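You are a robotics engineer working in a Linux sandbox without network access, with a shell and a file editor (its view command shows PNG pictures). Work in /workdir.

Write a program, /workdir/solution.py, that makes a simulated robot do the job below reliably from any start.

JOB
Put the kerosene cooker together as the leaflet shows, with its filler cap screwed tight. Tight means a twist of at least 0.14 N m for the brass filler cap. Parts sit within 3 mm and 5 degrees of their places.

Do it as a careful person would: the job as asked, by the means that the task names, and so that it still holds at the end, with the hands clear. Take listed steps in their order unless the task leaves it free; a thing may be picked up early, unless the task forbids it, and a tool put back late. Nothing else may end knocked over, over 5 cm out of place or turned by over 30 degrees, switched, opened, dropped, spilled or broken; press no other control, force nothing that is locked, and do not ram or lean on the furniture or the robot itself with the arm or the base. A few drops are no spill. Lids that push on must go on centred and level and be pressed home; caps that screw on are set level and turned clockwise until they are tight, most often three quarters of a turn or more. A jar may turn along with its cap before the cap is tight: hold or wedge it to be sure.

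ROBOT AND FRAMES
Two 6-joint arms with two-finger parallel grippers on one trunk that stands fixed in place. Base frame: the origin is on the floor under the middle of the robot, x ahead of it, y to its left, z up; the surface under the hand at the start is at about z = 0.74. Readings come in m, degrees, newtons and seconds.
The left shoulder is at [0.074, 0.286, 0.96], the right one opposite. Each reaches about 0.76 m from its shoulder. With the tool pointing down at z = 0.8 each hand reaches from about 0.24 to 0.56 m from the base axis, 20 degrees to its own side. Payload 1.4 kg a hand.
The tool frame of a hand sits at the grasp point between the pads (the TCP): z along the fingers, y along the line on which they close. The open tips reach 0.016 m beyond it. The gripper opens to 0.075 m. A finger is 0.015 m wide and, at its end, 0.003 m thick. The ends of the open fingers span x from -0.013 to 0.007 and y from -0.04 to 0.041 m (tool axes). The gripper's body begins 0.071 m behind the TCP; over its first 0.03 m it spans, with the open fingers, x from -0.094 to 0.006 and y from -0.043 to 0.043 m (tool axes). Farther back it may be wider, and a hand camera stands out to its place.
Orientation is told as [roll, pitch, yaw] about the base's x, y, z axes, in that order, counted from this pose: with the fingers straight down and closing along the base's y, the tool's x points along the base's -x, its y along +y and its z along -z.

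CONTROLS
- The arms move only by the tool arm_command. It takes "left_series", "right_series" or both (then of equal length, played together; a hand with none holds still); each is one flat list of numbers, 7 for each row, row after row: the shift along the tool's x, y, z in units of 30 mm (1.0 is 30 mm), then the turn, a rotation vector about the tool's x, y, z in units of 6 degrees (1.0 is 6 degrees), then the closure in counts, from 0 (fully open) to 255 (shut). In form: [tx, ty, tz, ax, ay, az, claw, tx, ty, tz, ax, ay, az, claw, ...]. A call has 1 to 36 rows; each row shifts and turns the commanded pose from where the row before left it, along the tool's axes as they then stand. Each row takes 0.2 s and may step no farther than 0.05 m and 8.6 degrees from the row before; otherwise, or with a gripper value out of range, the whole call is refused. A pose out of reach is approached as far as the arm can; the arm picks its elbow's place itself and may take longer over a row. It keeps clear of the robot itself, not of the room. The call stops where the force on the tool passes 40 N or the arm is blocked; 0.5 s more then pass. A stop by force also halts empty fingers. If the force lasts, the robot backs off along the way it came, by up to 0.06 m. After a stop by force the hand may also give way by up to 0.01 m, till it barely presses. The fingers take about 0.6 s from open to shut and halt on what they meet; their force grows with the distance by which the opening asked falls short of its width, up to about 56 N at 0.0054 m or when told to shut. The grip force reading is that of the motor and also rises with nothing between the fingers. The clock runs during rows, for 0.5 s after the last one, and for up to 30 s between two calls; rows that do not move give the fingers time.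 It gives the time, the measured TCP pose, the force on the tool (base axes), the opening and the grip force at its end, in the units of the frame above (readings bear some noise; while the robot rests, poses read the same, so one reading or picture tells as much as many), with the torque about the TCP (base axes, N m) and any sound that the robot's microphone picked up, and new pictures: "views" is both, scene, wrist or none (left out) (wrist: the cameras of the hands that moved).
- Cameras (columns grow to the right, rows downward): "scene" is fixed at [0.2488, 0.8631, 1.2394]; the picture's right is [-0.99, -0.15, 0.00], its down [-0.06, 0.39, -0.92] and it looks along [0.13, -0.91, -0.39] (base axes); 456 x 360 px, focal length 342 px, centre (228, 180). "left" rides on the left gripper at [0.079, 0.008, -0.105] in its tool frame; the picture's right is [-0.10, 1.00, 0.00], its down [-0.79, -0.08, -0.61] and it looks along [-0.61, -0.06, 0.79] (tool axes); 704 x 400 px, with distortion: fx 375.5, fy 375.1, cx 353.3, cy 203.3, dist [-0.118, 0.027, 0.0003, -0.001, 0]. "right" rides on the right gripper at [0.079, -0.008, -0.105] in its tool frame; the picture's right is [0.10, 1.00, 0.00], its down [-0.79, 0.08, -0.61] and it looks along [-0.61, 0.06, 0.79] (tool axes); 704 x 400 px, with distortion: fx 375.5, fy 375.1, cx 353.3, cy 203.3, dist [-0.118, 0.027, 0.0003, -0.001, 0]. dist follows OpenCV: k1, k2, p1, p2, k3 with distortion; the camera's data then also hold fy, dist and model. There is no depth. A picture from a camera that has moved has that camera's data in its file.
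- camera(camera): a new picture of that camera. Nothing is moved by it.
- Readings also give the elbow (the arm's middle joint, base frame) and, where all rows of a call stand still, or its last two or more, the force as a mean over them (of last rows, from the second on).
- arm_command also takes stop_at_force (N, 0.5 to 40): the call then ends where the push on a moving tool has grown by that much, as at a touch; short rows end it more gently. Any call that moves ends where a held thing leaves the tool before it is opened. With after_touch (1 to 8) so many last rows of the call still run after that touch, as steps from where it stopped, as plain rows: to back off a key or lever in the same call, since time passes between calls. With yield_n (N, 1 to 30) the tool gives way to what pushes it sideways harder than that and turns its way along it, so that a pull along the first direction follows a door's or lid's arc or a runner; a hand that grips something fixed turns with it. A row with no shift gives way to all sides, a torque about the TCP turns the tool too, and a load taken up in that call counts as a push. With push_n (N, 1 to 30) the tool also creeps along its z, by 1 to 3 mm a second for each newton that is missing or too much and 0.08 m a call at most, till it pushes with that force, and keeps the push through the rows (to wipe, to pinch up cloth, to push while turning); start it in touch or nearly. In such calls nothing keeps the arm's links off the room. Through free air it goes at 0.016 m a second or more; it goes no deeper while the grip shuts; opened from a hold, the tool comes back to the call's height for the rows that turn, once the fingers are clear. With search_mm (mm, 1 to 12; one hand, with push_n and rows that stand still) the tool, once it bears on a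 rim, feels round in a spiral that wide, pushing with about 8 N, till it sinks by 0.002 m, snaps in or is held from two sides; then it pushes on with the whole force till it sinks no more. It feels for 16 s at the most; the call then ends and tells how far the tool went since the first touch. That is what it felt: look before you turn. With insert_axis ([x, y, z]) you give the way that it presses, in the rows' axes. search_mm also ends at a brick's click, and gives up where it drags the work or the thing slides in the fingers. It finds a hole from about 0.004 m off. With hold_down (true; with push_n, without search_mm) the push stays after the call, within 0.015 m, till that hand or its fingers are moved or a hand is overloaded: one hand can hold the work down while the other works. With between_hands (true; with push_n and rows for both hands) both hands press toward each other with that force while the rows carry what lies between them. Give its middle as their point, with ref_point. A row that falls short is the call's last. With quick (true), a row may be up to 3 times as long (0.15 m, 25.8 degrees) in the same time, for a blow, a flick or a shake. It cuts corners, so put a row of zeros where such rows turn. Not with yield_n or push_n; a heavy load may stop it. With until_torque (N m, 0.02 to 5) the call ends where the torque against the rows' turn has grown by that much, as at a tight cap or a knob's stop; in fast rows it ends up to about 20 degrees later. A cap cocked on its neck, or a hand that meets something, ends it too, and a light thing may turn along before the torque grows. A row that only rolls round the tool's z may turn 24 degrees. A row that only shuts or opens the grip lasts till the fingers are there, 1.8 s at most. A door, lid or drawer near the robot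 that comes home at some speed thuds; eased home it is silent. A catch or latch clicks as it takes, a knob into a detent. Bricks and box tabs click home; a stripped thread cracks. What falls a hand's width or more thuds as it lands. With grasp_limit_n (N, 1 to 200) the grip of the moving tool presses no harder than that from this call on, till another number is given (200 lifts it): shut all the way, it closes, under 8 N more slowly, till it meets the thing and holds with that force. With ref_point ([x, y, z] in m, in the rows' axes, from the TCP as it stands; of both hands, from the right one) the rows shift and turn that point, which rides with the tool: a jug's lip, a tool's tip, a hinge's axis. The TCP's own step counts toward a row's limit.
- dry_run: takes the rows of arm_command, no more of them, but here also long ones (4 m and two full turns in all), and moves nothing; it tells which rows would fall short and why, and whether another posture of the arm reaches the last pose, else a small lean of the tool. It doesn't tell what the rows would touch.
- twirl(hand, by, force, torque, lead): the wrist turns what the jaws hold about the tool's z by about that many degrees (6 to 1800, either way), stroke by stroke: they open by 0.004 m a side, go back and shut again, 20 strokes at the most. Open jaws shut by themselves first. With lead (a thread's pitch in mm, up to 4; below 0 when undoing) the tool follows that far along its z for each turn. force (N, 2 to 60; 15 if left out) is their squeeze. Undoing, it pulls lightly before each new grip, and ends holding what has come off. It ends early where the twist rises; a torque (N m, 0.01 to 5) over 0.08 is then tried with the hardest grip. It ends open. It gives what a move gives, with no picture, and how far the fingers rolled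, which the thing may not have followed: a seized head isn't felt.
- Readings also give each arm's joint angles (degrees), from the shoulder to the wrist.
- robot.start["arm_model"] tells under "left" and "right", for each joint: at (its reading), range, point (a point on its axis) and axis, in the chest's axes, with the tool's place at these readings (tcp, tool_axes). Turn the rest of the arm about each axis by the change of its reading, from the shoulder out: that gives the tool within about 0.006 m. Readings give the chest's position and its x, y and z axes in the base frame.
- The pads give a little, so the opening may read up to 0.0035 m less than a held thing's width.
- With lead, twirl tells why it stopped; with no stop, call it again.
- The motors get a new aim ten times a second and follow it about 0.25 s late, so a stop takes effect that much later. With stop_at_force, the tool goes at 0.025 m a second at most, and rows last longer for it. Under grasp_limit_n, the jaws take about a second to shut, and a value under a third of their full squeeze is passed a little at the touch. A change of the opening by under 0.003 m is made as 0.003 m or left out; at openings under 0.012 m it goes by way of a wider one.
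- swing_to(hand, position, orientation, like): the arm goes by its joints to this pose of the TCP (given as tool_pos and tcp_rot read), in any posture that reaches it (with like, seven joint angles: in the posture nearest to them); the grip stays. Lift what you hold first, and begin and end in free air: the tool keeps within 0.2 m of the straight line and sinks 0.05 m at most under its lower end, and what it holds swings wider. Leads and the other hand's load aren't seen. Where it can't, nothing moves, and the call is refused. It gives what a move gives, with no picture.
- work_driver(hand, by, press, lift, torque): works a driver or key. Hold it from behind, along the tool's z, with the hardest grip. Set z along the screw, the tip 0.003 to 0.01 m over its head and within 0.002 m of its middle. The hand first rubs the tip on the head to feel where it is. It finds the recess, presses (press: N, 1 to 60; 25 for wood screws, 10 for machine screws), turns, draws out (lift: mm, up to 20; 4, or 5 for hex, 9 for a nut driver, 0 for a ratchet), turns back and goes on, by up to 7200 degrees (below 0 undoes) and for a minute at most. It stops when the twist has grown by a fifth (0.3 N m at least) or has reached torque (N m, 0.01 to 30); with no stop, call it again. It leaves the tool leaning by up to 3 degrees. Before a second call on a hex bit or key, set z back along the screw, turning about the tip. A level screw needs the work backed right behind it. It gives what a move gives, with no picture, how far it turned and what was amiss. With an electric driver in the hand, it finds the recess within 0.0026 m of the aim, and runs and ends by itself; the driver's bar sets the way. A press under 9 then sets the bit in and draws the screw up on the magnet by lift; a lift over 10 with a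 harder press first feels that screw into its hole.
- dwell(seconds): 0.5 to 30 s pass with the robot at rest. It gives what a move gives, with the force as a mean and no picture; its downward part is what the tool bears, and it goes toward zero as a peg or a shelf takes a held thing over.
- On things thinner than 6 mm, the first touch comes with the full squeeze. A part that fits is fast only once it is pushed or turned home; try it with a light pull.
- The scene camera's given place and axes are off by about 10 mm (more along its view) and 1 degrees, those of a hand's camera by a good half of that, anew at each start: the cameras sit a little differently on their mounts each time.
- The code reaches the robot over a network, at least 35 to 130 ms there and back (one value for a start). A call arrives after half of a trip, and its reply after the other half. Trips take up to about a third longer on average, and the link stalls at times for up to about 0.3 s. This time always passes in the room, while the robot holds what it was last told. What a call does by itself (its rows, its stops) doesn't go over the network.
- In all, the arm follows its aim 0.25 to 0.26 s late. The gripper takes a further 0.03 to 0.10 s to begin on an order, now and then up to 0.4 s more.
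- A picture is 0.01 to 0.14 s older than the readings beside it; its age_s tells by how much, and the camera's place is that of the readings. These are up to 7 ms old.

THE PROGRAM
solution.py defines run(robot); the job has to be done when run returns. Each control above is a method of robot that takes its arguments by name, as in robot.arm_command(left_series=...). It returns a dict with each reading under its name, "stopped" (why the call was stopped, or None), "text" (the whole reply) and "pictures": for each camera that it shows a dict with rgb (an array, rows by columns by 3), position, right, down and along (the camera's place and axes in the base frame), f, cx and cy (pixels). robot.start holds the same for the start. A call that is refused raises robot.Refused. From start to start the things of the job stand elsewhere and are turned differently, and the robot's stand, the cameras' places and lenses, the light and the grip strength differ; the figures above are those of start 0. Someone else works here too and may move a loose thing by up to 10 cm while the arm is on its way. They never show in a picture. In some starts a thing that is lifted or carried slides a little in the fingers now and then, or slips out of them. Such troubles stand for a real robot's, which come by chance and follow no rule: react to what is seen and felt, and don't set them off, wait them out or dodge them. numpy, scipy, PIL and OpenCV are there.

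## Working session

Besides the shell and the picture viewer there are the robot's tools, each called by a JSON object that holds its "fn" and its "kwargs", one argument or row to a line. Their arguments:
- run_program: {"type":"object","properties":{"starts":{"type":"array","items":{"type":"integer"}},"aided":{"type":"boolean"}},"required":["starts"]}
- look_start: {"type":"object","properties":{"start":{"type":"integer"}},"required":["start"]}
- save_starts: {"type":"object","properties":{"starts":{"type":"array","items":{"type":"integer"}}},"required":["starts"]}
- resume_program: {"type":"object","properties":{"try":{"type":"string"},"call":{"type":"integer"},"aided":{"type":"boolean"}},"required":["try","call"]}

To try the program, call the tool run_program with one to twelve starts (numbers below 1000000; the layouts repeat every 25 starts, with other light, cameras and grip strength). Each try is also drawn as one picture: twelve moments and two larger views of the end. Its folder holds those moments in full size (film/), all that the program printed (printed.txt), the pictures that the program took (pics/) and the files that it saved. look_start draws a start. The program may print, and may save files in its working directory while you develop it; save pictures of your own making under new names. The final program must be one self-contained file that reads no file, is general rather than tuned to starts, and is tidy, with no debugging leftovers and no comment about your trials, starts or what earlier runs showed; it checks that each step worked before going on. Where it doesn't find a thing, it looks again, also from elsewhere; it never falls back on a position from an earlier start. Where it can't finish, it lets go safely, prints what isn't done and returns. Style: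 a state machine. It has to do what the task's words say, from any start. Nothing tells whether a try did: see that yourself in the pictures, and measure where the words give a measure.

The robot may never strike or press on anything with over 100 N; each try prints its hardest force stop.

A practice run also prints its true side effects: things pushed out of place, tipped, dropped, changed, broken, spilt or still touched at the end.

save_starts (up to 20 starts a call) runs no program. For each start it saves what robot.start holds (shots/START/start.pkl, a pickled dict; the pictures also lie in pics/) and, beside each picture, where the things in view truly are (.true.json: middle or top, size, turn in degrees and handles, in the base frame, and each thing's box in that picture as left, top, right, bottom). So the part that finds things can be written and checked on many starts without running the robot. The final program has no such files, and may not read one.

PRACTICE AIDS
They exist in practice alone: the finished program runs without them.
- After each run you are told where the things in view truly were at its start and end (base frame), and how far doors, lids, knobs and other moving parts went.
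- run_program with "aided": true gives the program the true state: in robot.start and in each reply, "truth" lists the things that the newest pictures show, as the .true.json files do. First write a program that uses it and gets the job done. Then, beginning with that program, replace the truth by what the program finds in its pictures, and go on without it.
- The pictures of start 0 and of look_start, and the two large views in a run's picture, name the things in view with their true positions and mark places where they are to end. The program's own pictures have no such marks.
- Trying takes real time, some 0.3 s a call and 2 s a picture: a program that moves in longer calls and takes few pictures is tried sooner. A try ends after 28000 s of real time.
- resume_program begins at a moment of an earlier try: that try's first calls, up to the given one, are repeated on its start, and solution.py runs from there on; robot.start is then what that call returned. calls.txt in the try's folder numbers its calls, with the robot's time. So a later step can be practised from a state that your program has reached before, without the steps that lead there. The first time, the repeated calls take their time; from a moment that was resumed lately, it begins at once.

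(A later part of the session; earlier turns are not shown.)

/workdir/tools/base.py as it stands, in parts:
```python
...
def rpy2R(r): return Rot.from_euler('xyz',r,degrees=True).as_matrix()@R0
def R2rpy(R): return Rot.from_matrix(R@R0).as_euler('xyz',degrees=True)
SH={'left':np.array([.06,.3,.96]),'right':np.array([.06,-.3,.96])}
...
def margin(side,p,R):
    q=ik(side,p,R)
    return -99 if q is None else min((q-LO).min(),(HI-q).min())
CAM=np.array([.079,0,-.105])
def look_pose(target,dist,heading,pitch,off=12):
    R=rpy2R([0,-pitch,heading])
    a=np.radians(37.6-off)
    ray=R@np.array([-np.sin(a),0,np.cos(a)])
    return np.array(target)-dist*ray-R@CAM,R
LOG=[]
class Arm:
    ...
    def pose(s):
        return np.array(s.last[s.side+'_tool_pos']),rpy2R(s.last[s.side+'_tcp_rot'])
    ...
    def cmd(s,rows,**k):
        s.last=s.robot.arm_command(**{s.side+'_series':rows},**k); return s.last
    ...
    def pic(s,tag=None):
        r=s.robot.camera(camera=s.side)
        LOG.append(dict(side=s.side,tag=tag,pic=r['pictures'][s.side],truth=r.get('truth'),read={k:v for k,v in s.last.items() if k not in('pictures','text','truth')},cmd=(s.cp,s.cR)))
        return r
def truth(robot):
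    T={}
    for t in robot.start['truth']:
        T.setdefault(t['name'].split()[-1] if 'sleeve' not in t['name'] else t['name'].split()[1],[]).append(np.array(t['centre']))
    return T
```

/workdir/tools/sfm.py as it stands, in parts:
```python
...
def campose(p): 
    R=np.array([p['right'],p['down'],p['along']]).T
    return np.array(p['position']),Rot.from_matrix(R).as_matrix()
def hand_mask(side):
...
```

```bash
cd /workdir; python3 - <<'EOF'
s=open('tools/base.py').read()
s=s.replace("""def truth(robot):""","""def comfy(side,p,R,m=4):
    cam=p+R@CAM
    return margin(side,p,R)>m and np.hypot(*(cam-SH[side])[:2])>.125 and cam[0]>.12
def path(side,p0,Ra,p1,Rb,step=.04,turn=7.5):
    def cyl(p,R):
        d=p-SH[side];a=np.arctan2(d[1],d[0])
        e=R2rpy(Rot.from_euler('z',-a).as_matrix()@R)
        return np.r_[np.hypot(d[0],d[1]),a,p[2],e]
    a,b=cyl(p0,Ra),cyl(p1,Rb)
    for n in range(1,200):
        out=[]
        for t in np.linspace(0,1,n+1):
            c=a+(b-a)*t
            out.append((np.array([.06+c[0]*np.cos(c[1]),SH[side][1]+c[0]*np.sin(c[1]),c[2]]),Rot.from_euler('z',c[1]).as_matrix()@rpy2R(c[3:])))
        if all(np.linalg.norm(u[0]-v[0])<=step and np.degrees(Rot.from_matrix(u[1].T@v[1]).magnitude())<=turn for u,v in zip(out,out[1:])): return out
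def go(s,p,R,still=0,step=.04,turn=7.5,**k):
    p=np.array(p,float)
    if np.shape(R)==(3,): R=rpy2R(R)
    P=path(s.side,s.cp,s.cR,p,R,step,turn)
    rows=[]
    for u,v in zip(P,P[1:]): rows+=s.rows(u[0],u[1],v[0],v[1],n=1)
    rows+=[0,0,0,0,0,0,s.claw]*still
    for i in range(0,len(rows),252): r=s.cmd(rows[i:i+252],**k)
    s.cp,s.cR=p,R
    mp,mR=s.pose()
    e=(mp-p)*1000; er=Rot.from_matrix(mR@R.T).as_rotvec(degrees=True)
    print(s.side,'cmd',p.round(4),R2rpy(R).round(1),'err',e.round(1),er.round(1),r[s.side+'_contact_force'],r[s.side+'_joint angles'],r['stopped'],r['clock'])
    if r['stopped'] or np.linalg.norm(e)>15 or np.linalg.norm(er)>4:
        print('RESYNC',r['text'][:300]); s.cp,s.cR=mp,mR
    return r
Arm.go=go
def truth(robot):""")
open('tools/base.py','w').write(s)
EOF
cat tools/base.py > solution.py; cat >> solution.py <<'EOF'
def run(robot):
    L=Arm(robot,'left'); R=Arm(robot,'right')
    T=truth(robot); rng=np.random.default_rng(1)
    c=T['tank'][0]
    def park(A): A.go([.3,SH[A.side][1]*1.4,1.0],[0,-10,0])
    park(L);park(R)
    for A in (L,R):
        n=0
        h0=np.degrees(np.arctan2(c[1]-SH[A.side][1],c[0]-.06))
        while n<26:
            p,Rr=look_pose(c,rng.uniform(.2,.42),h0+rng.uniform(-80,80),rng.uniform(-10,45),rng.uniform(3,16))
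            Rr=Rr@Rot.from_euler('z',rng.uniform(-15,15),degrees=True).as_matrix()
            if p[2]<(.94 if p[1]<c[1]-.15 else .885) or p[2]>1.08 or not comfy(A.side,p,Rr) or p[1]*np.sign(SH[A.side][1])<-.2: continue
            if not all(comfy(A.side,*u,1) and u[0][2]>(.93 if u[0][1]<c[1]-.2 else .88) for u in path(A.side,A.cp,A.cR,p,Rr)[1:]): continue
            A.go(p,Rr,still=2);A.pic('tank');n+=1
        if A is R:
            p,Rr=look_pose(c,.26,h0,20,12);p[2]=max(p[2],.9)
            A.go(p,Rr,still=2);A.pic('step')
            for ax in range(3):
                for d in [1]*5+[-1]*10+[1]*5:
                    p=p+np.eye(3)[ax]*d*.001
                    A.go(p,Rr)
                    if ax==0 or d==1: A.pic('step')
        A.go(A.cp*[1,1,0]+[0,0,.98],rpy2R(R2rpy(A.cR)*[0,0,1]+[0,-45,0]))
        park(A)
    pickle.dump(LOG,open('log.pkl','wb'))
EOF
```

```text
(no output)
```

{"fn": "run_program", "kwargs": {
  "starts": [0,5,7],
  "aided": true
}}

```text
start 0: the program ran to its end; ended at 200 s after 212 calls; force stops 0; side effects: none; picture: runs/005_start0/film.png
truly, at the start (base frame, m): teal kerosene tank middle [0.44, -0.08, 0.787], turned -90.0 degrees; wick burner middle [0.297, 0.127, 0.791], turned -22.0 degrees; capped inner sleeve middle [0.286, 0.32, 0.791], turned -20.0 degrees; pierced outer sleeve middle [0.515, 0.26, 0.789], turned 37.0 degrees; red heat jacket middle [0.531, 0.119, 0.797], turned -168.0 degrees; cooker leg middle [0.295, -0.425, 0.827], turned -90.0 degrees; cooker leg middle [0.365, -0.425, 0.827], turned -90.0 degrees; cooker leg middle [0.435, -0.425, 0.827], turned -90.0 degrees; cooker leg middle [0.505, -0.425, 0.827], turned -90.0 degrees; black pan support middle [0.55, -0.297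, 0.765], turned -62.0 degrees; brass filler cap middle [0.356, -0.239, 0.762], turned 10.0 degrees; cream work board middle [0.4, -0.08, 0.754], turned -90.0 degrees
truly, at the end (base frame, m): teal kerosene tank middle [0.44, -0.08, 0.787], turned -90.0 degrees; wick burner middle [0.297, 0.127, 0.791], turned -22.0 degrees; capped inner sleeve middle [0.286, 0.32, 0.791], turned -20.0 degrees; pierced outer sleeve middle [0.515, 0.26, 0.789], turned 37.0 degrees; red heat jacket middle [0.531, 0.119, 0.797], turned -168.0 degrees; cooker leg middle [0.295, -0.425, 0.827], turned -90.0 degrees; cooker leg middle [0.365, -0.425, 0.827], turned -90.0 degrees; cooker leg middle [0.435, -0.425, 0.827], turned -90.0 degrees; cooker leg middle [0.505, -0.425, 0.827], turned -90.0 degrees; black pan support middle [0.55, -0.297, 0.765], turned -62.0 degrees; brass filler cap middle [0.356, -0.239, 0.762], turned 10.0 degrees; cream work board middle [0.4, -0.08, 0.754], turned -90.0 degrees
3.4, 0.0, 107.9, 39.0, 89.6, -0.2] None 185.8
right cmd [ 0.3746 -0.1179  0.902 ] [  0.  -20.   30.1] err [-1.4 -1.2 -2.1] [0.1 0.3 0. ] [0.6, -0.3, -0.5] [29.8, 13.4, 0.0, 107.9, 39.0, 89.6, -0.2] None 186.6
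right cmd [ 0.3746 -0.1179  0.901 ] [  0.  -20.   30.1] err [-1.3 -1.4 -1.1] [0.1 0.3 0. ] [0.5, -1.6, -0.7] [29.8, 13.4, 0.0, 107.9, 38.9, 89.6, -0.2] None 187.4
right cmd [ 0.3746 -0.1179  0.9   ] [  0.  -20.   30.1] err [-1.3 -1.  -0.2] [0.1 0.3 0. ] [-0.1, 0.4, 0.9] [29.9, 13.4, 0.0, 107.9, 38.9, 89.6, -0.2] None 188.2
right cmd [ 0.3746 -0.1179  0.899 ] [  0.  -20.   30.1] err [-1.2 -1.2  0.9] [0.1 0.3 0. ] [0.6, 0.7, 1.0] [29.8, 13.4, 0.0, 107.9, 38.9, 89.6, -0.2] None 189.0
right cmd [ 0.3746 -0.1179  0.898 ] [  0.  -20.   30.1] err [-0.7 -1.   1.7] [0.2 0.1 0. ] [-0.2, 0.0, 0.3] [29.8, 13.4, 0.0, 107.9, 38.7, 89.6, -0.2] None 189.8
right cmd [ 0.3746 -0.1179  0.897 ] [  0.  -20.   30.1] err [ 0.6 -0.1  2.8] [ 0.4 -0.1  0. ] [0.7, 0.4, 1.0] [29.9, 13.4, 0.0, 108.0, 38.3, 89.6, -0.2] None 190.5
right cmd [ 0.3746 -0.1179  0.896 ] [  0.  -20.   30.1] err [ 0.5 -0.2  3.8] [ 0.4 -0.1  0. ] [0.7, -0.6, 0.7] [29.8, 13.4, 0.0, 108.0, 38.3, 89.6, -0.2] None 191.3
right cmd [ 0.3746 -0.1179  0.895 ] [  0.  -20.   30.1] err [ 0.5 -0.2  4.7] [ 0.4 -0.1  0. ] [0.2, 0.9, 0.6] [29.8, 13.4, 0.0, 108.0, 38.3, 89.6, -0.2] None 192.1
right cmd [ 0.3746 -0.1179  0.896 ] [  0.  -20.   30.1] err [ 0.5 -0.2  3.7] [ 0.4 -0.1  0. ] [0.8, -0.3, 0.6] [29.8, 13.4, 0.0, 108.0, 38.3, 89.6, -0.2] None 192.9
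right cmd [ 0.3746 -0.1179  0.897 ] [  0.  -20.   30.1] err [ 0.5 -0.2  2.6] [ 0.4 -0.1  0. ] [-0.4, -0.9, -0.6] [29.8, 13.4, 0.0, 108.0, 38.3, 89.6, -0.2] None 193.8
right cmd [ 0.3746 -0.1179  0.898 ] [  0.  -20.   30.1] err [ 0.4 -0.1  1.7] [ 0.4 -0.1  0. ] [1.4, -0.1, 0.1] [29.9, 13.4, 0.0, 108.0, 38.3, 89.6, -0.2] None 194.6
right cmd [ 0.3746 -0.1179  0.899 ] [  0.  -20.   30.1] err [ 0.3 -0.   0.8] [ 0.4 -0.1  0.1] [0.2, -0.2, -0.4] [29.9, 13.4, 0.0, 108.0, 38.3, 89.6, -0.2] None 195.5
right cmd [ 0.3746 -0.1179  0.9   ] [  0.  -20.   30.1] err [ 0.6 -0.5 -0.3] [ 0.4 -0.1  0. ] [-1.0, 0.2, -0.7] [29.8, 13.4, 0.0, 108.0, 38.3, 89.6, -0.2] None 196.4
right cmd [ 0.3746 -0.1179  0.98  ] [ -0.  -45.   30.1] err [ 1.  -0.7 -2.3] [-0.3  0.6 -0.2] [2.5, 1.0, 1.0] [29.9, -9.0, 0.0, 122.0, 22.7, 90.0, 0.0] None 197.8
right cmd [ 0.3  -0.42  1.  ] [  0. -10.   0.] err [-0.6  2.3 -0.1] [ 0.3 -0.2 -0. ] [-1.9, 1.1, -1.4] [-25.1, -0.7, 0.0, 99.9, 71.8, 85.5, -24.6] None 200.4

start 5: the program ran to its end; ended at 213 s after 212 calls; force stops 0; side effects: none; picture: runs/005_start5/film.png
truly, at the start (base frame, m): teal kerosene tank middle [0.438, 0.018, 0.787], turned -90.0 degrees; wick burner middle [0.353, 0.24, 0.791], turned -16.0 degrees; capped inner sleeve middle [0.401, 0.389, 0.791], turned 103.0 degrees; pierced outer sleeve middle [0.494, 0.335, 0.789], turned 13.0 degrees; red heat jacket middle [0.484, 0.203, 0.797], turned -90.0 degrees; cooker leg middle [0.29, -0.325, 0.827], turned -90.0 degrees; cooker leg middle [0.36, -0.326, 0.827], turned -90.0 degrees; cooker leg middle [0.43, -0.326, 0.827], turned -90.0 degrees; cooker leg middle [0.5, -0.327, 0.827], turned -90.0 degrees; black pan support middle [0.492, -0.213, 0.765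], turned 72.0 degrees; brass filler cap middle [0.329, -0.138, 0.762], turned -19.0 degrees; cream work board middle [0.398, 0.019, 0.754], turned -90.0 degrees
truly, at the end (base frame, m): teal kerosene tank middle [0.438, 0.018, 0.787], turned -90.0 degrees; wick burner middle [0.353, 0.24, 0.791], turned -16.0 degrees; capped inner sleeve middle [0.401, 0.389, 0.791], turned 103.0 degrees; pierced outer sleeve middle [0.494, 0.335, 0.789], turned 13.0 degrees; red heat jacket middle [0.484, 0.203, 0.797], turned -90.0 degrees; cooker leg middle [0.29, -0.325, 0.827], turned -90.0 degrees; cooker leg middle [0.36, -0.326, 0.827], turned -90.0 degrees; cooker leg middle [0.43, -0.326, 0.827], turned -90.0 degrees; cooker leg middle [0.5, -0.327, 0.827], turned -90.0 degrees; black pan support middle [0.492, -0.213, 0.765], turned 72.0 degrees; brass filler cap middle [0.329, -0.138, 0.762], turned -19.0 degrees
  0.4  0.1] [-0.3, -0.4, -0.9] [40.1, 25.2, 0.0, 92.1, 43.3, 89.9, 0.0] None 197.3
right cmd [ 0.3801 -0.0307  0.902 ] [ -0.  -20.   40.1] err [-1.6 -1.1 -3.2] [-0.2  0.4  0.1] [0.1, 0.7, -0.3] [40.1, 25.2, 0.0, 92.1, 43.3, 89.9, 0.0] None 198.1
right cmd [ 0.3801 -0.0307  0.901 ] [ -0.  -20.   40.1] err [-1.7 -0.9 -2.1] [-0.2  0.4  0.1] [0.8, 0.9, 0.1] [40.1, 25.2, 0.0, 92.1, 43.3, 89.9, 0.0] None 198.9
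right cmd [ 0.3801 -0.0307  0.9   ] [ -0.  -20.   40.1] err [-1.5 -0.6 -1.2] [-0.2  0.4  0.1] [-0.6, -0.3, 0.7] [40.1, 25.2, 0.0, 92.1, 43.2, 89.9, 0.0] None 199.8
right cmd [ 0.3801 -0.0307  0.899 ] [ -0.  -20.   40.1] err [-0.8 -0.5  0. ] [-0.1  0.2  0.1] [-0.2, -0.4, -0.7] [40.0, 25.2, 0.0, 92.1, 43.0, 89.9, 0.0] None 200.7
right cmd [ 0.3801 -0.0307  0.898 ] [ -0.  -20.   40.1] err [-0.5 -0.   1.1] [0.  0.1 0.1] [0.1, 0.5, 0.0] [40.1, 25.2, 0.0, 92.1, 42.8, 89.9, 0.0] None 201.5
right cmd [ 0.3801 -0.0307  0.897 ] [ -0.  -20.   40.1] err [-0.5 -0.1  2.1] [0.  0.1 0.1] [0.0, 0.5, 0.0] [40.1, 25.2, 0.0, 92.1, 42.8, 89.9, 0.0] None 202.3
right cmd [ 0.3801 -0.0307  0.896 ] [ -0.  -20.   40.1] err [0.2 0.5 2.5] [ 0.1 -0.   0.1] [0.7, -1.2, -0.1] [40.0, 25.2, 0.0, 92.2, 42.4, 89.9, 0.0] None 203.1
right cmd [ 0.3801 -0.0307  0.895 ] [ -0.  -20.   40.1] err [0.4 0.6 3.6] [ 0.2 -0.1  0.1] [1.5, 1.7, 0.3] [40.0, 25.2, 0.0, 92.3, 42.3, 89.9, 0.0] None 203.9
right cmd [ 0.3801 -0.0307  0.896 ] [ -0.  -20.   40.1] err [0.3 0.5 2.2] [ 0.2 -0.1  0.1] [0.9, -0.4, 0.8] [40.0, 25.2, 0.0, 92.3, 42.3, 89.9, 0.0] None 204.7
right cmd [ 0.3801 -0.0307  0.897 ] [ -0.  -20.   40.1] err [0.3 0.5 1.3] [ 0.2 -0.1  0.1] [-0.2, 0.3, 0.0] [40.0, 25.2, 0.0, 92.3, 42.3, 89.9, 0.0] None 205.6
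right cmd [ 0.3801 -0.0307  0.898 ] [ -0.  -20.   40.1] err [0.3 0.4 0.3] [ 0.2 -0.1  0.1] [0.6, 0.5, 0.9] [40.0, 25.2, 0.0, 92.3, 42.3, 89.9, 0.0] None 206.5
right cmd [ 0.3801 -0.0307  0.899 ] [ -0.  -20.   40.1] err [ 0.3  0.4 -0.6] [ 0.2 -0.1  0.1] [0.6, 0.3, -0.2] [40.0, 25.2, 0.0, 92.3, 42.3, 89.9, 0.0] None 207.4
right cmd [ 0.3801 -0.0307  0.9   ] [ -0.  -20.   40.1] err [-0.2  0.2 -1.9] [0.1 0.1 0.1] [-1.6, -1.2, -0.4] [40.1, 25.2, 0.0, 92.3, 42.5, 89.9, 0.0] None 208.3
right cmd [ 0.3801 -0.0307  0.98  ] [ -0.  -45.   40.1] err [ 0.6  0.4 -2.8] [-0.2  0.6  0. ] [2.0, 0.7, -0.3] [40.0, 3.1, 0.0, 110.7, 21.8, 89.8, 0.1] None 209.8
right cmd [ 0.3  -0.42  1.  ] [  0. -10.   0.] err [ 0.8  2.  -5.3] [ 0.7  0.5 -0.1] [-0.1, 1.0, -1.3] [-25.0, 0.2, 0.0, 100.1, 71.3, 85.4, -24.6] None 213.1

start 7: the program ran to its end; ended at 206 s after 212 calls; force stops 0; side effects: none; picture: runs/005_start7/film.png
truly, at the start (base frame, m): teal kerosene tank middle [0.49, 0.117, 0.787], turned -90.0 degrees; wick burner middle [0.322, 0.318, 0.791], turned 82.0 degrees; capped inner sleeve middle [0.286, 0.427, 0.791], turned -16.0 degrees; pierced outer sleeve middle [0.571, 0.434, 0.789], turned -172.0 degrees; red heat jacket middle [0.568, 0.303, 0.797], turned 114.0 degrees; cooker leg middle [0.348, -0.229, 0.827], turned -90.0 degrees; cooker leg middle [0.418, -0.228, 0.827], turned -90.0 degrees; cooker leg middle [0.488, -0.228, 0.827], turned -90.0 degrees; cooker leg middle [0.558, -0.227, 0.827], turned -90.0 degrees; black pan support middle [0.625, -0.079, 0.765], turned 12.0 degrees; brass filler cap middle [0.401, -0.183, 0.762], turned 123.0 degrees; cream work board middle [0.45, 0.117, 0.754], turned -90.0 degrees
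truly, at the end (base frame, m): teal kerosene tank middle [0.49, 0.117, 0.787], turned -90.0 degrees; wick burner middle [0.322, 0.318, 0.791], turned 82.0 degrees; capped inner sleeve middle [0.286, 0.427, 0.791], turned -16.0 degrees; pierced outer sleeve middle [0.571, 0.434, 0.789], turned -172.0 degrees; red heat jacket middle [0.568, 0.303, 0.797], turned 114.0 degrees; cooker leg middle [0.348, -0.229, 0.827], turned -90.0 degrees; cooker leg middle [0.418, -0.228, 0.827], turned -90.0 degrees; cooker leg middle [0.488, -0.228, 0.827], turned -90.0 degrees; cooker leg middle [0.558, -0.227, 0.827], turned -90.0 degrees; black pan support middle [0.625, -0.079, 0.765], turned 12.0 degrees; brass filler cap middle [0.401, -0.183, 0.762], turned 123.0 degrees; cream work board middle [0.45, 0.117, 0.754], turned -90.0 degrees
 err [ 0.7 -0.9 -0.9] [-0.3  0.  -0.1] [1.0, 0.1, -0.4] [44.1, 53.6, 0.0, 44.2, 62.5, 90.2, 0.0] None 189.4
right cmd [0.4357 0.0644 0.902 ] [ -0.  -20.   44.1] err [ 0.7 -0.9  0.1] [-0.3  0.  -0.1] [0.0, 0.3, 0.3] [44.1, 53.6, 0.0, 44.2, 62.4, 90.2, 0.0] None 190.2
right cmd [0.4357 0.0644 0.901 ] [ -0.  -20.   44.1] err [ 0.8 -0.8  1.1] [-0.3  0.  -0.1] [0.6, 0.4, 0.7] [44.1, 53.6, 0.0, 44.2, 62.4, 90.2, 0.0] None 191.0
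right cmd [0.4357 0.0644 0.9   ] [ -0.  -20.   44.1] err [ 0.4 -0.6  1.5] [-0.3  0.  -0.1] [1.6, 0.9, 0.7] [44.1, 53.6, 0.0, 44.4, 62.3, 90.2, 0.0] None 191.8
right cmd [0.4357 0.0644 0.899 ] [ -0.  -20.   44.1] err [ 0.6 -0.6  1.5] [-0.3  0.  -0.1] [1.7, 1.2, 0.7] [44.1, 53.5, 0.0, 44.6, 62.1, 90.2, 0.0] None 192.6
right cmd [0.4357 0.0644 0.898 ] [ -0.  -20.   44.1] err [ 0.9 -0.9  2.4] [-0.3  0.2 -0.2] [0.3, -0.1, 0.6] [44.0, 53.6, 0.0, 44.6, 62.1, 90.2, 0.0] None 193.4
right cmd [0.4357 0.0644 0.897 ] [ -0.  -20.   44.1] err [ 0.6 -1.   0.9] [-0.3  0.1 -0.2] [0.2, 1.9, 0.7] [44.1, 53.5, 0.0, 45.2, 61.6, 90.2, 0.0] None 194.2
right cmd [0.4357 0.0644 0.896 ] [ -0.  -20.   44.1] err [ 1.  -1.4  0.3] [-0.3  0.2 -0.2] [0.0, 0.7, -0.3] [44.0, 53.5, 0.0, 45.6, 61.3, 90.1, 0.0] None 194.9
right cmd [0.4357 0.0644 0.895 ] [ -0.  -20.   44.1] err [ 1.3 -0.9  1.3] [-0.3  0.2 -0.2] [0.6, 1.1, 0.8] [44.0, 53.5, 0.0, 45.6, 61.1, 90.2, 0.0] None 195.7
right cmd [0.4357 0.0644 0.896 ] [ -0.  -20.   44.1] err [ 1.  -0.8  0.4] [-0.3  0.2 -0.2] [0.4, 0.7, -0.3] [44.0, 53.5, 0.0, 45.6, 61.2, 90.2, 0.0] None 196.5
right cmd [0.4357 0.0644 0.897 ] [ -0.  -20.   44.1] err [ 0.9 -0.7 -0.5] [-0.3  0.2 -0.2] [0.0, 0.4, 0.2] [44.1, 53.5, 0.0, 45.5, 61.2, 90.2, 0.0] None 197.4
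right cmd [0.4357 0.0644 0.898 ] [ -0.  -20.   44.1] err [ 0.8 -0.6 -1.5] [-0.3  0.2 -0.2] [-0.8, -0.8, -0.6] [44.1, 53.5, 0.0, 45.5, 61.2, 90.2, 0.0] None 198.3
right cmd [0.4357 0.0644 0.899 ] [ -0.  -20.   44.1] err [ 0.8 -0.5 -2.3] [-0.3  0.1 -0.1] [-1.4, -1.7, -0.4] [44.1, 53.6, 0.0, 45.4, 61.3, 90.2, 0.0] None 199.1
right cmd [0.4357 0.0644 0.9   ] [ -0.  -20.   44.1] err [ 2.2  0.1 -0.3] [ 0.  -0.1 -0.2] [-2.5, -1.8, -1.5] [44.0, 53.6, 0.0, 44.8, 61.5, 90.1, 0.0] None 200.0
right cmd [0.4357 0.0644 0.98  ] [ -0.  -45.   44.1] err [ 1.2 -1.6 -4.7] [-0.6  0.8 -0.4] [0.3, 0.5, -0.4] [43.9, 26.1, 0.0, 81.8, 28.1, 89.9, 0.2] None 201.5
right cmd [ 0.3  -0.42  1.  ] [  0. -10.   0.] err [5.7 1.9 0.2] [ 0.4 -0.4 -0.3] [2.3, -0.3, 1.1] [-24.8, 0.4, 0.0, 98.6, 71.7, 85.3, -24.0] None 205.7
```

```bash
cd /workdir; grep -c RESYNC runs/005*/printed.txt; python3 - <<'EOF'
import cv2,numpy as np
def crop(f,x0,y0,x1,y1,s):
    im=cv2.imread(f)[::-1,::-1][y0:y1,x0:x1]
    im=(255*(im/255.)**.75).astype(np.uint8)
    return cv2.resize(im,None,fx=s,fy=s,interpolation=cv2.INTER_CUBIC)
a=crop('d/s0/53.png',150,180,500,400,4)
b=crop('d/s0/50.png',130,140,480,400,4)
cv2.imwrite('v/a.png',np.vstack([a,b]))
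EOF
```

```text
runs/005_start0/printed.txt:0
runs/005_start5/printed.txt:0
runs/005_start7/printed.txt:0
```

View /workdir/v/a.png

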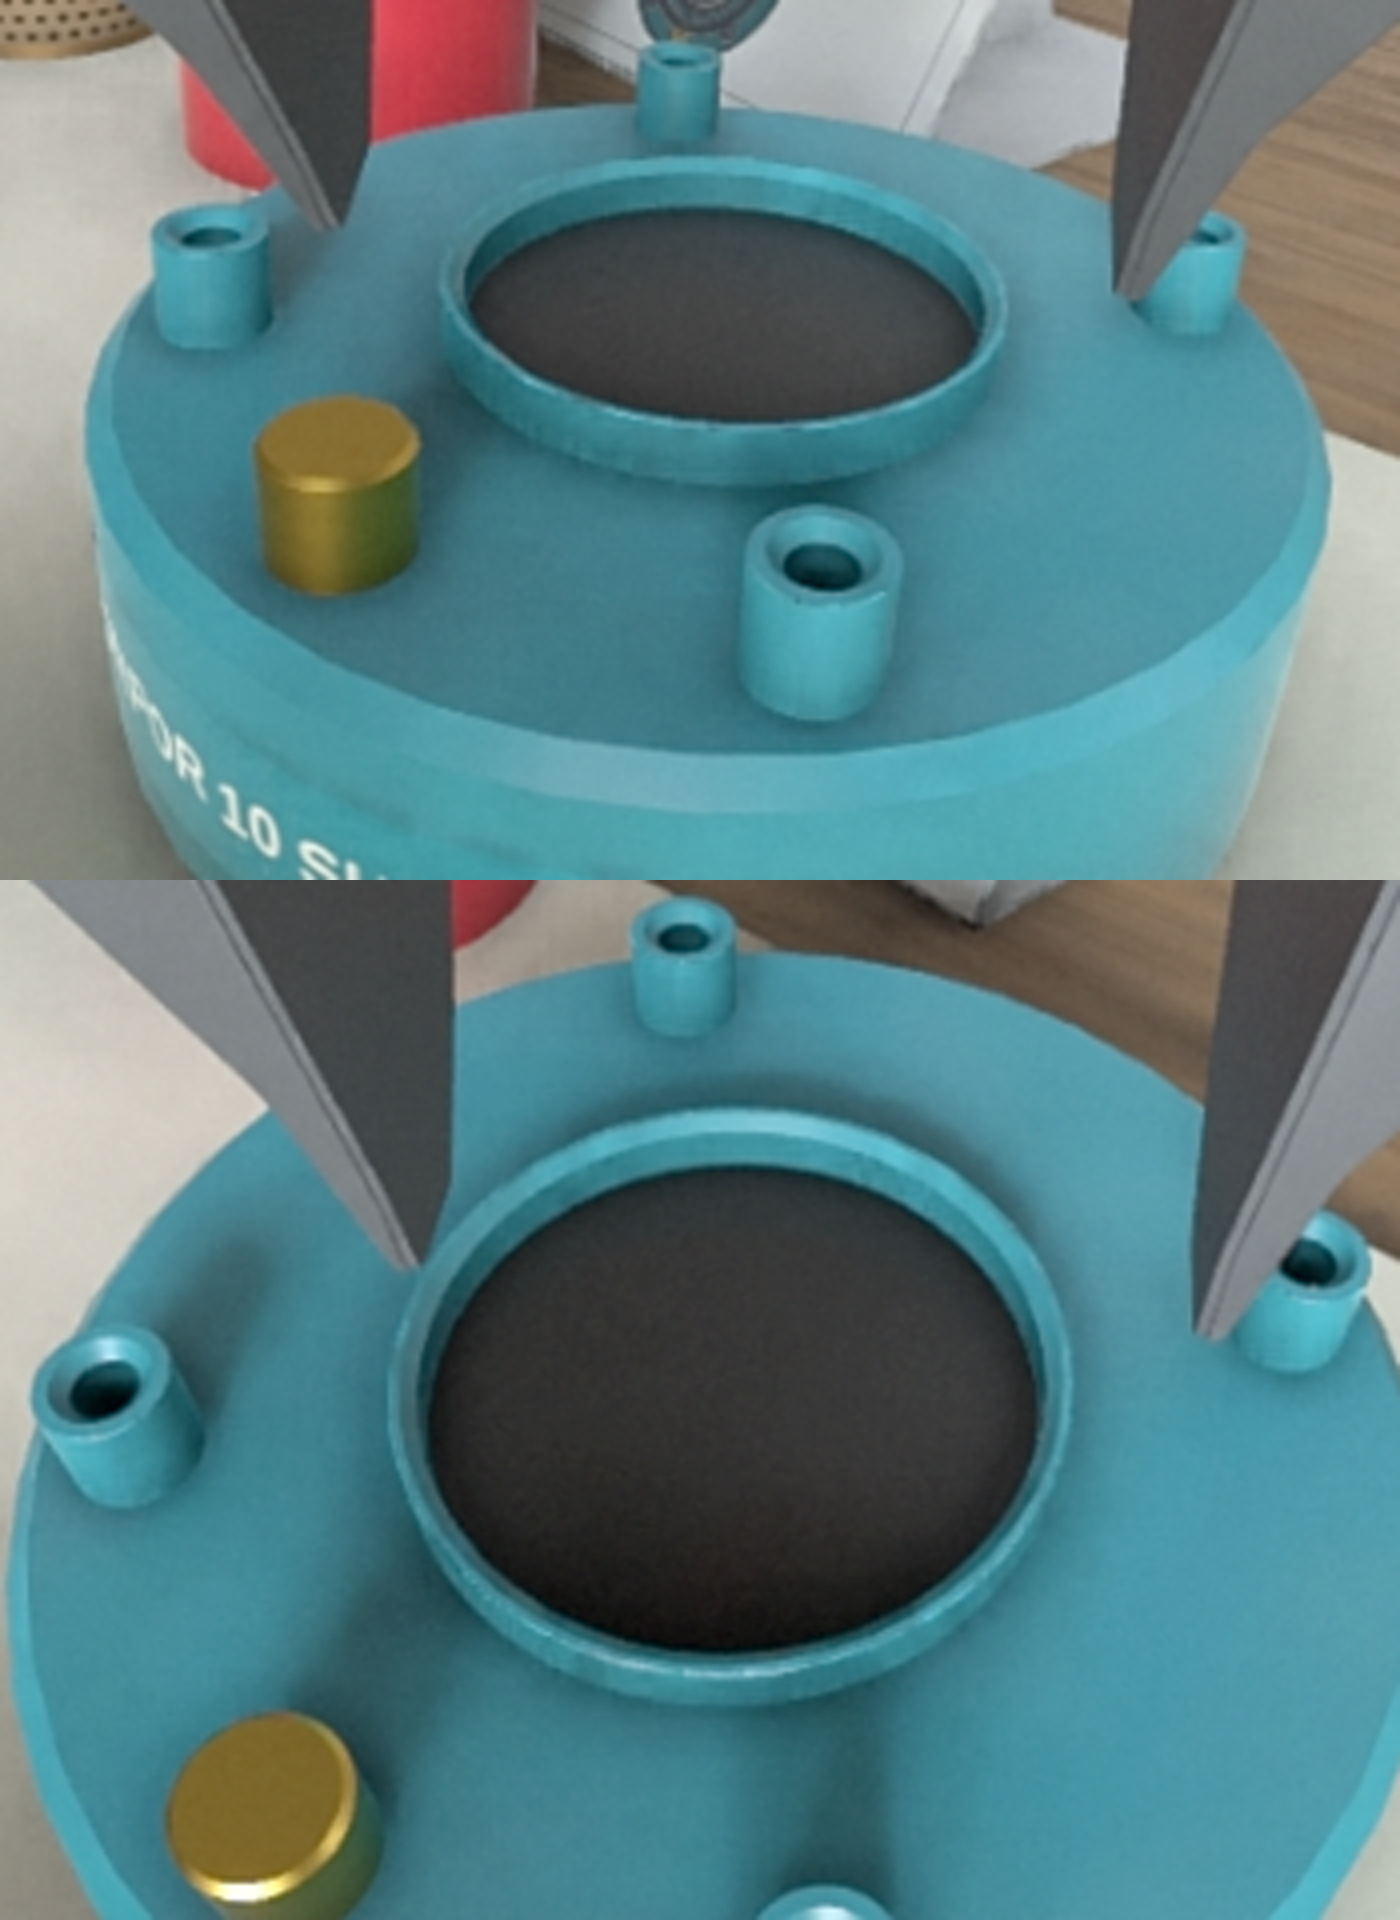

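```bash
cd /workdir; cat > tools/vis.py <<'EOF'
import numpy as np, cv2
from scipy.spatial.transform import Rotation as Rot
def unit(v): return v/np.maximum(np.linalg.norm(v,axis=-1,keepdims=True),1e-12)
def expm(v): return cv2.Rodrigues(np.asarray(v,float))[0]
def logm(R): return Rot.from_matrix(R).as_rotvec()
def pose(R=np.eye(3),p=(0,0,0)):
    T=np.eye(4);T[:3,:3]=R;T[:3,3]=p;return T
def inv(T): return pose(T[:3,:3].T,-T[:3,:3].T@T[:3,3])
def apply(T,X): return X@T[:3,:3].T+T[:3,3]
def rotz(d): return expm([0,0,np.radians(d)])

class Shape:
    """lathes: (x, y, [(r, z)...]) in mm, profile counter-clockwise; boxes: (x, y, yaw, lx, ly, z0, z1)"""
    def __init__(s,lathes=(),boxes=()):
        s.lathes=[(np.array([x,y,0])/1e3,np.array(p,float)/1e3) for x,y,p in lathes]
        s.boxes=[(pose(rotz(a),np.array([x,y,(z0+z1)/2])/1e3),np.array([lx,ly,z1-z0])/2e3) for x,y,a,lx,ly,z0,z1 in boxes]
        V=[]
        for o,p in s.lathes: V+=[(o[0],o[1],r,z) for r,z in p]
        s.signs=np.array([[i,j,k] for i in(-1,1) for j in(-1,1) for k in(-1,1)])
        for T,h in s.boxes: V+=[(x,y,0,z) for x,y,z in apply(T,s.signs*h)]
        s.V=np.array(V)
    def points(s,key):
        a,b=key[:,0].astype(int),key[:,1].astype(int)
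        v=s.V[a]+(s.V[b]-s.V[a])*key[:,2:3]
        return np.c_[v[:,0]+v[:,2]*np.cos(key[:,3]),v[:,1]+v[:,2]*np.sin(key[:,3]),v[:,3]]
    def edges(s,eye,step):
        """key (a,b,lam,theta), tangent, outline flag"""
        K,Tn,O=[],[],[];base=0
        for o,p in s.lathes:
            c=eye-o;rho=np.hypot(c[0],c[1]);az=np.arctan2(c[1],c[0])
            d=np.diff(p,axis=0);n=unit(np.c_[d[:,1],-d[:,0]])
            A=n[:,0]*rho;B=n[:,0]*p[:-1,0]-n[:,1]*(c[2]-p[:-1,1])
            for i,(r,z) in enumerate(p):
                if r<1e-4: continue
                m=max(12,int(2*np.pi*r/step));th=az+(np.arange(m)+.5)*2*np.pi/m
                i0,i1=max(i-1,0),min(i,len(d)-1)
                f0=A[i0]*np.cos(th-az)>B[i0];f1=A[i1]*np.cos(th-az)>B[i1]
                convex=d[i0,0]*d[i1,1]-d[i0,1]*d[i1,0]>=-1e-12
                k=(f0|f1) if convex else (f0&f1)
                th=th[k];z0=np.zeros(len(th))
                K.append(np.c_[z0+base+i,z0+base+i,z0,th]);Tn.append(np.c_[-np.sin(th),np.cos(th),z0]);O.append((f0^f1)[k])
            for i in range(len(d)):
                if n[i,0]<.1 or abs(B[i])>=A[i]: continue
                m=int(np.hypot(*d[i])/step+.5)
                for sg in(-1,1):
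                    th=az+sg*np.arccos(B[i]/A[i]);lam=(np.arange(m)+.5)/max(m,1);z0=np.zeros(m)
                    K.append(np.c_[z0+base+i,z0+base+i+1,lam,z0+th]);Tn.append(np.tile([d[i,0]*np.cos(th),d[i,0]*np.sin(th),d[i,1]],(m,1)));O.append(z0==0)
            base+=len(p)
        for T,h in s.boxes:
            c=apply(inv(T),eye)
            for a in range(8):
                for ax,bit in enumerate((4,2,1)):
                    if a&bit: continue
                    front=[s.signs[a,j]*c[j]>h[j] for j in range(3) if j!=ax]
                    if not any(front): continue
                    m=int(2*h[ax]/step+.5);z0=np.zeros(m)
                    K.append(np.c_[z0+base+a,z0+base+a+bit,(np.arange(m)+.5)/max(m,1),z0]);Tn.append(np.tile(T[:3,ax],(m,1)));O.append(np.full(m,not all(front)))
            base+=8
        return np.vstack(K),unit(np.vstack(Tn)),np.concatenate(O)
    def hides(s,X,eye,near=.0008):
        """whether the solid lies between each point and the eye (part's frame)"""
        D=eye-X;L=np.linalg.norm(D,axis=1);D=D/L[:,None];hit=np.zeros(len(X),bool)
        dz=np.where(abs(D[:,2])<1e-6,1e-6,D[:,2]);a=D[:,0]**2+D[:,1]**2+1e-12
        for o,p in s.lathes:
            Y=X-o;b=Y[:,0]*D[:,0]+Y[:,1]*D[:,1];c=Y[:,0]**2+Y[:,1]**2
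            t0,t1=(p[:,1].min()-Y[:,2])/dz,(p[:,1].max()-Y[:,2])/dz
            lo,hi=np.maximum(np.minimum(t0,t1)-1e-5,near),np.minimum(np.maximum(t0,t1)+1e-5,L)
            t=np.clip(-b/a,lo,hi)
            k=np.nonzero((lo<hi)&((a*t+2*b)*t+c<p[:,0].max()**2)&~hit)[0]
            if not len(k): continue
            r0,z0=p[:-1,0,None],p[:-1,1,None];dr=np.diff(p[:,0])[:,None];dh=np.diff(p[:,1])[:,None]
            dh=np.where(abs(dh)<1e-7,1e-7,dh)
            # along the face (0..1) the ray is at t = u + v*lam
            u=(z0-Y[k,2])/dz[k];v=dh/dz[k]
            qa=a[k]*v*v-dr*dr;qb=(a[k]*u+b[k])*v-r0*dr;qc=(a[k]*u+2*b[k])*u+c[k]-r0*r0
            disc=qb*qb-qa*qc;root=np.sqrt(np.maximum(disc,0));qa=np.where(abs(qa)<1e-20,1e-20,qa)
            for sg in(-1,1):
                lam=(-qb+sg*root)/qa;t=u+v*lam
                hit[k]|=((disc>0)&(lam>0)&(lam<1)&(t>near)&(t<L[k])).any(0)
        for T,h in s.boxes:
            Y=apply(inv(T),X);E=D@T[:3,:3];E=np.where(abs(E)<1e-9,1e-9,E)
            t0,t1=(-h-Y)/E,(h-Y)/E
            hit|=np.maximum(np.minimum(t0,t1).max(1),near)<np.minimum(np.maximum(t0,t1).min(1),L)
        return hit

class View:
    def __init__(s,pic,mask=None):
        s.rgb=pic['rgb'];s.f=np.array([pic['f'],pic.get('fy',pic['f'])]);s.c=np.array([pic['cx'],pic['cy']])
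        s.dist=np.array(pic.get('dist',np.zeros(5)),float)
        s.read=pose(Rot.from_matrix(np.array([pic['right'],pic['down'],pic['along']]).T).as_matrix(),pic['position'])
        s.img=cv2.GaussianBlur(np.log(s.rgb.astype(np.float32)+25),(0,0),.6)
        s.h,s.w=s.rgb.shape[:2]
        s.free=np.ones((s.h,s.w),bool) if mask is None else mask>0
    def project(s,X):
        z=np.maximum(X[...,2],1e-3);x,y=X[...,0]/z,X[...,1]/z
        k1,k2,p1,p2,k3=s.dist;r=np.minimum(x*x+y*y,4);g=1+r*(k1+r*(k2+r*k3))
        return np.stack([x*g+2*p1*x*y+p2*(r+2*x*x),y*g+p1*(r+2*y*y)+2*p2*x*y],-1)*s.f+s.c
    def rays(s,uv):
        K=np.array([[s.f[0],0,s.c[0]],[0,s.f[1],s.c[1]],[0,0,1]])
        xy=cv2.undistortPointsIter(np.asarray(uv,float).reshape(-1,1,2),K,s.dist,None,None,(3,20,1e-8)).reshape(-1,2)
        return np.c_[xy,np.ones(len(xy))]
    def shows(s,uv,edge=3):
        u,v=np.round(uv[...,0]).astype(int),np.round(uv[...,1]).astype(int)
        ok=(u>=edge)&(v>=edge)&(u<s.w-edge)&(v<s.h-edge)
        return ok&s.free[np.clip(v,0,s.h-1),np.clip(u,0,s.w-1)]
    def sample(s,img,uv):
        uv=uv.astype(np.float32)
        return cv2.remap(img,uv[...,0],uv[...,1],cv2.INTER_LINEAR,borderMode=cv2.BORDER_REPLICATE)
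    def outline(s,shape,T,others=(),px=5):
        """visible edge samples of a shape with pose T in the camera frame"""
        eye=inv(T)[:3,3]
        key,tan,out=shape.edges(eye,max(px*np.linalg.norm(T[:3,3])/s.f[0],.001))
        X=shape.points(key);Xc=apply(T,X);uv=s.project(Xc)
        k=np.nonzero((Xc[:,2]>.03)&s.shows(uv))[0]
        if len(k): k=k[~shape.hides(X[k],eye)]
        for sh,To in others:
            if len(k): k=k[~sh.hides(apply(inv(To),Xc[k]),inv(To)[:3,3])]
        t=unit(s.project(Xc[k]+1e-4*tan[k]@T[:3,:3].T)-uv[k])
        return dict(key=key[k],X=X[k],uv=uv[k],t=t,out=out[k])
    def profile(s,uv,t,reach):
        """colour gradient across the edge, at half-pixel steps"""
        n=np.c_[-t[:,1],t[:,0]];d=np.arange(-2*reach-2,2*reach+3)/2
        P=uv[:,None]+d[None,:,None]*n[:,None]
        I=sum(s.sample(s.img,P+k*t[:,None]) for k in(-1.5,0,1.5))/3
        G=np.linalg.norm(I[:,2:]-I[:,:-2],axis=2)*s.shows(P[:,1:-1],1)
        return G,d[1:-1],n
    def match(s,e,reach):
        """nearest clear edge for each sample: plane normals in the camera frame, offsets, strength"""
        if not len(e['uv']): return np.zeros((0,3)),np.zeros(0),np.zeros(0)
        G,d,n=s.profile(e['uv'],e['t'],reach)
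        a,b,c=G[:,:-2],G[:,1:-1],G[:,2:];d=d[1:-1]
        peak=(b>a)&(b>=c)&(a>0)&(c>0)
        score=peak*np.minimum(b,.35)*np.exp(-.5*(d/(.6*reach))**2)
        j=score.argmax(1);i=np.arange(len(j));a,b,c=a[i,j],b[i,j],c[i,j]
        off=d[j]+.25*(a-c)/np.minimum(a-2*b+c,-1e-6)
        off=np.where(peak[i,j],off,0)
        w=np.clip((b-.025)/.1,0,1)*peak[i,j]
        m=e['uv']+off[:,None]*n
        N=np.cross(s.rays(m),s.rays(m+e['t']));N/=np.linalg.norm(N[:,:2],axis=1,keepdims=True)
        return N*s.f[0],off,w
def residual(N,X,T):
    """pixel residuals and their derivative by a shift and turn of the part in its own frame"""
    Xc=apply(T,X);z=Xc[:,2];r=(N*Xc).sum(1)/z
    g=(N-r[:,None]*np.array([0,0,1]))/z[:,None]@T[:3,:3]
    return r,np.c_[g,np.cross(X,g)]
def nudge(T,d): return T@pose(expm(d[3:]),d[:3])
def offset(A,B):
    D=inv(A)@B;return np.r_[D[:3,3],logm(D[:3,:3])]
def draw(view,items,scale=2,crop=None,gamma=.8):
    im=cv2.resize((255*(view.rgb[...,::-1]/255.)**gamma).astype(np.uint8),None,fx=scale,fy=scale,interpolation=cv2.INTER_CUBIC)
    U=[]
    for uv,col in items:
        for u in uv: cv2.circle(im,(int(((u[0]+.5)*scale-.5)*8),int(((u[1]+.5)*scale-.5)*8)),7,col,-1,cv2.LINE_AA,3)
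        U.append(uv)
    if crop is not None:
        U=np.vstack(U);c=(U.max(0)+U.min(0))/2*scale;x0=int(np.clip(c[0]-crop[0]/2,0,im.shape[1]-crop[0]));y0=int(np.clip(c[1]-crop[1]/2,0,im.shape[0]-crop[1]))
        im=im[y0:y0+crop[1],x0:x0+crop[0]]
    return im[::-1,::-1].copy()
def montage(ims,cols,name):
    h=max(i.shape[0] for i in ims);w=max(i.shape[1] for i in ims)
    ims=[cv2.copyMakeBorder(i,0,h-i.shape[0],0,w-i.shape[1],0) for i in ims]
    while len(ims)%cols: ims.append(np.zeros_like(ims[0]))
    cv2.imwrite(name,np.vstack([np.hstack(ims[i:i+cols]) for i in range(0,len(ims),cols)]))
EOF
cat > tools/shapes.py <<'EOF'
from vis import *
P=dict(tR=95,tH=54,tc=4,tcz=4,co=43,cH=62,ci=42,ci2=39.5,cH2=59.5,cf=53,sr=75,so=9,sH=70,si=7,si2=4.6,sH2=67.5,nr=70,no=10,nH=71,
 jR=49.5,jH=90,oR=38.5,oH=74,lR=6.5,lH=135,pR=4,pH=147,kR=13.5,kH=20,bx=860,by=340)
def tank(p):
    g=lambda *k:[p[i] for i in k]
    L=[(0,0,[(0,0),(p['tR'],0),(p['tR'],p['tH']-p['tcz']),(p['tR']-p['tc'],p['tH']),g('co','tH'),g('co','cH'),g('ci','cH'),g('ci2','cH2'),g('ci2','cf'),(0,p['cf'])])]
    for a in(45,135,225,315):
        L.append((p['sr']*np.cos(np.radians(a)),p['sr']*np.sin(np.radians(a)),[g('so','tH'),g('so','sH'),g('si','sH'),g('si2','sH2'),g('si2','tH')]))
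    L.append((0,-p['nr'],[g('no','tH'),g('no','nH'),(0,p['nH'])]))
    return Shape(L)
def tube(R,H,t): return Shape([(0,0,[(R-t,0),(R,0),(R,H),(R-t,H),(R-t,0)])])
def jacket(p): return tube(p['jR'],p['jH'],p.get('jt',2))
def outer(p): return tube(p['oR'],p['oH'],p.get('ot',2))
def leg(p): return Shape([(0,0,[(p['lR'],14),(p['lR'],p['lH']),(p['pR'],p['lH']),(p['pR'],p['pH']-1.5),(p['pR']-1.5,p['pH']),(0,p['pH'])])])
def cap(p): return Shape([(0,0,[(0,0),(p['kR'],0),(p['kR'],p['kH']),(0,p['kH'])])])
def board(p): return Shape(boxes=[(0,0,0,p['bx'],p['by'],-12,0)])
EOF
cat > tools/t1.py <<'EOF'
import sys,pickle;sys.path.insert(0,'/workdir/tools')
from shapes import *
from sfm import hand_mask
L=pickle.load(open('runs/005_start0/log.pkl','rb'))
ims=[]
for l in [L[i] for i in(0,1,2,3,26,27,28,29)]:
    v=View(l['pic'],hand_mask(l['side']))
    T=inv(v.read)@pose(rotz(-90),[.44,-.08,.752])
    e=v.outline(tank(P),T)
    b=v.outline(board(P),inv(v.read)@pose(rotz(-90),[.40,-.08,.752]))
    ims.append(draw(v,[(e['uv'],(0,255,255)),(b['uv'],(255,0,255))],1))
montage(ims,2,'v/a.png')
EOF
python3 tools/t1.py
```

```text
(no output)
```

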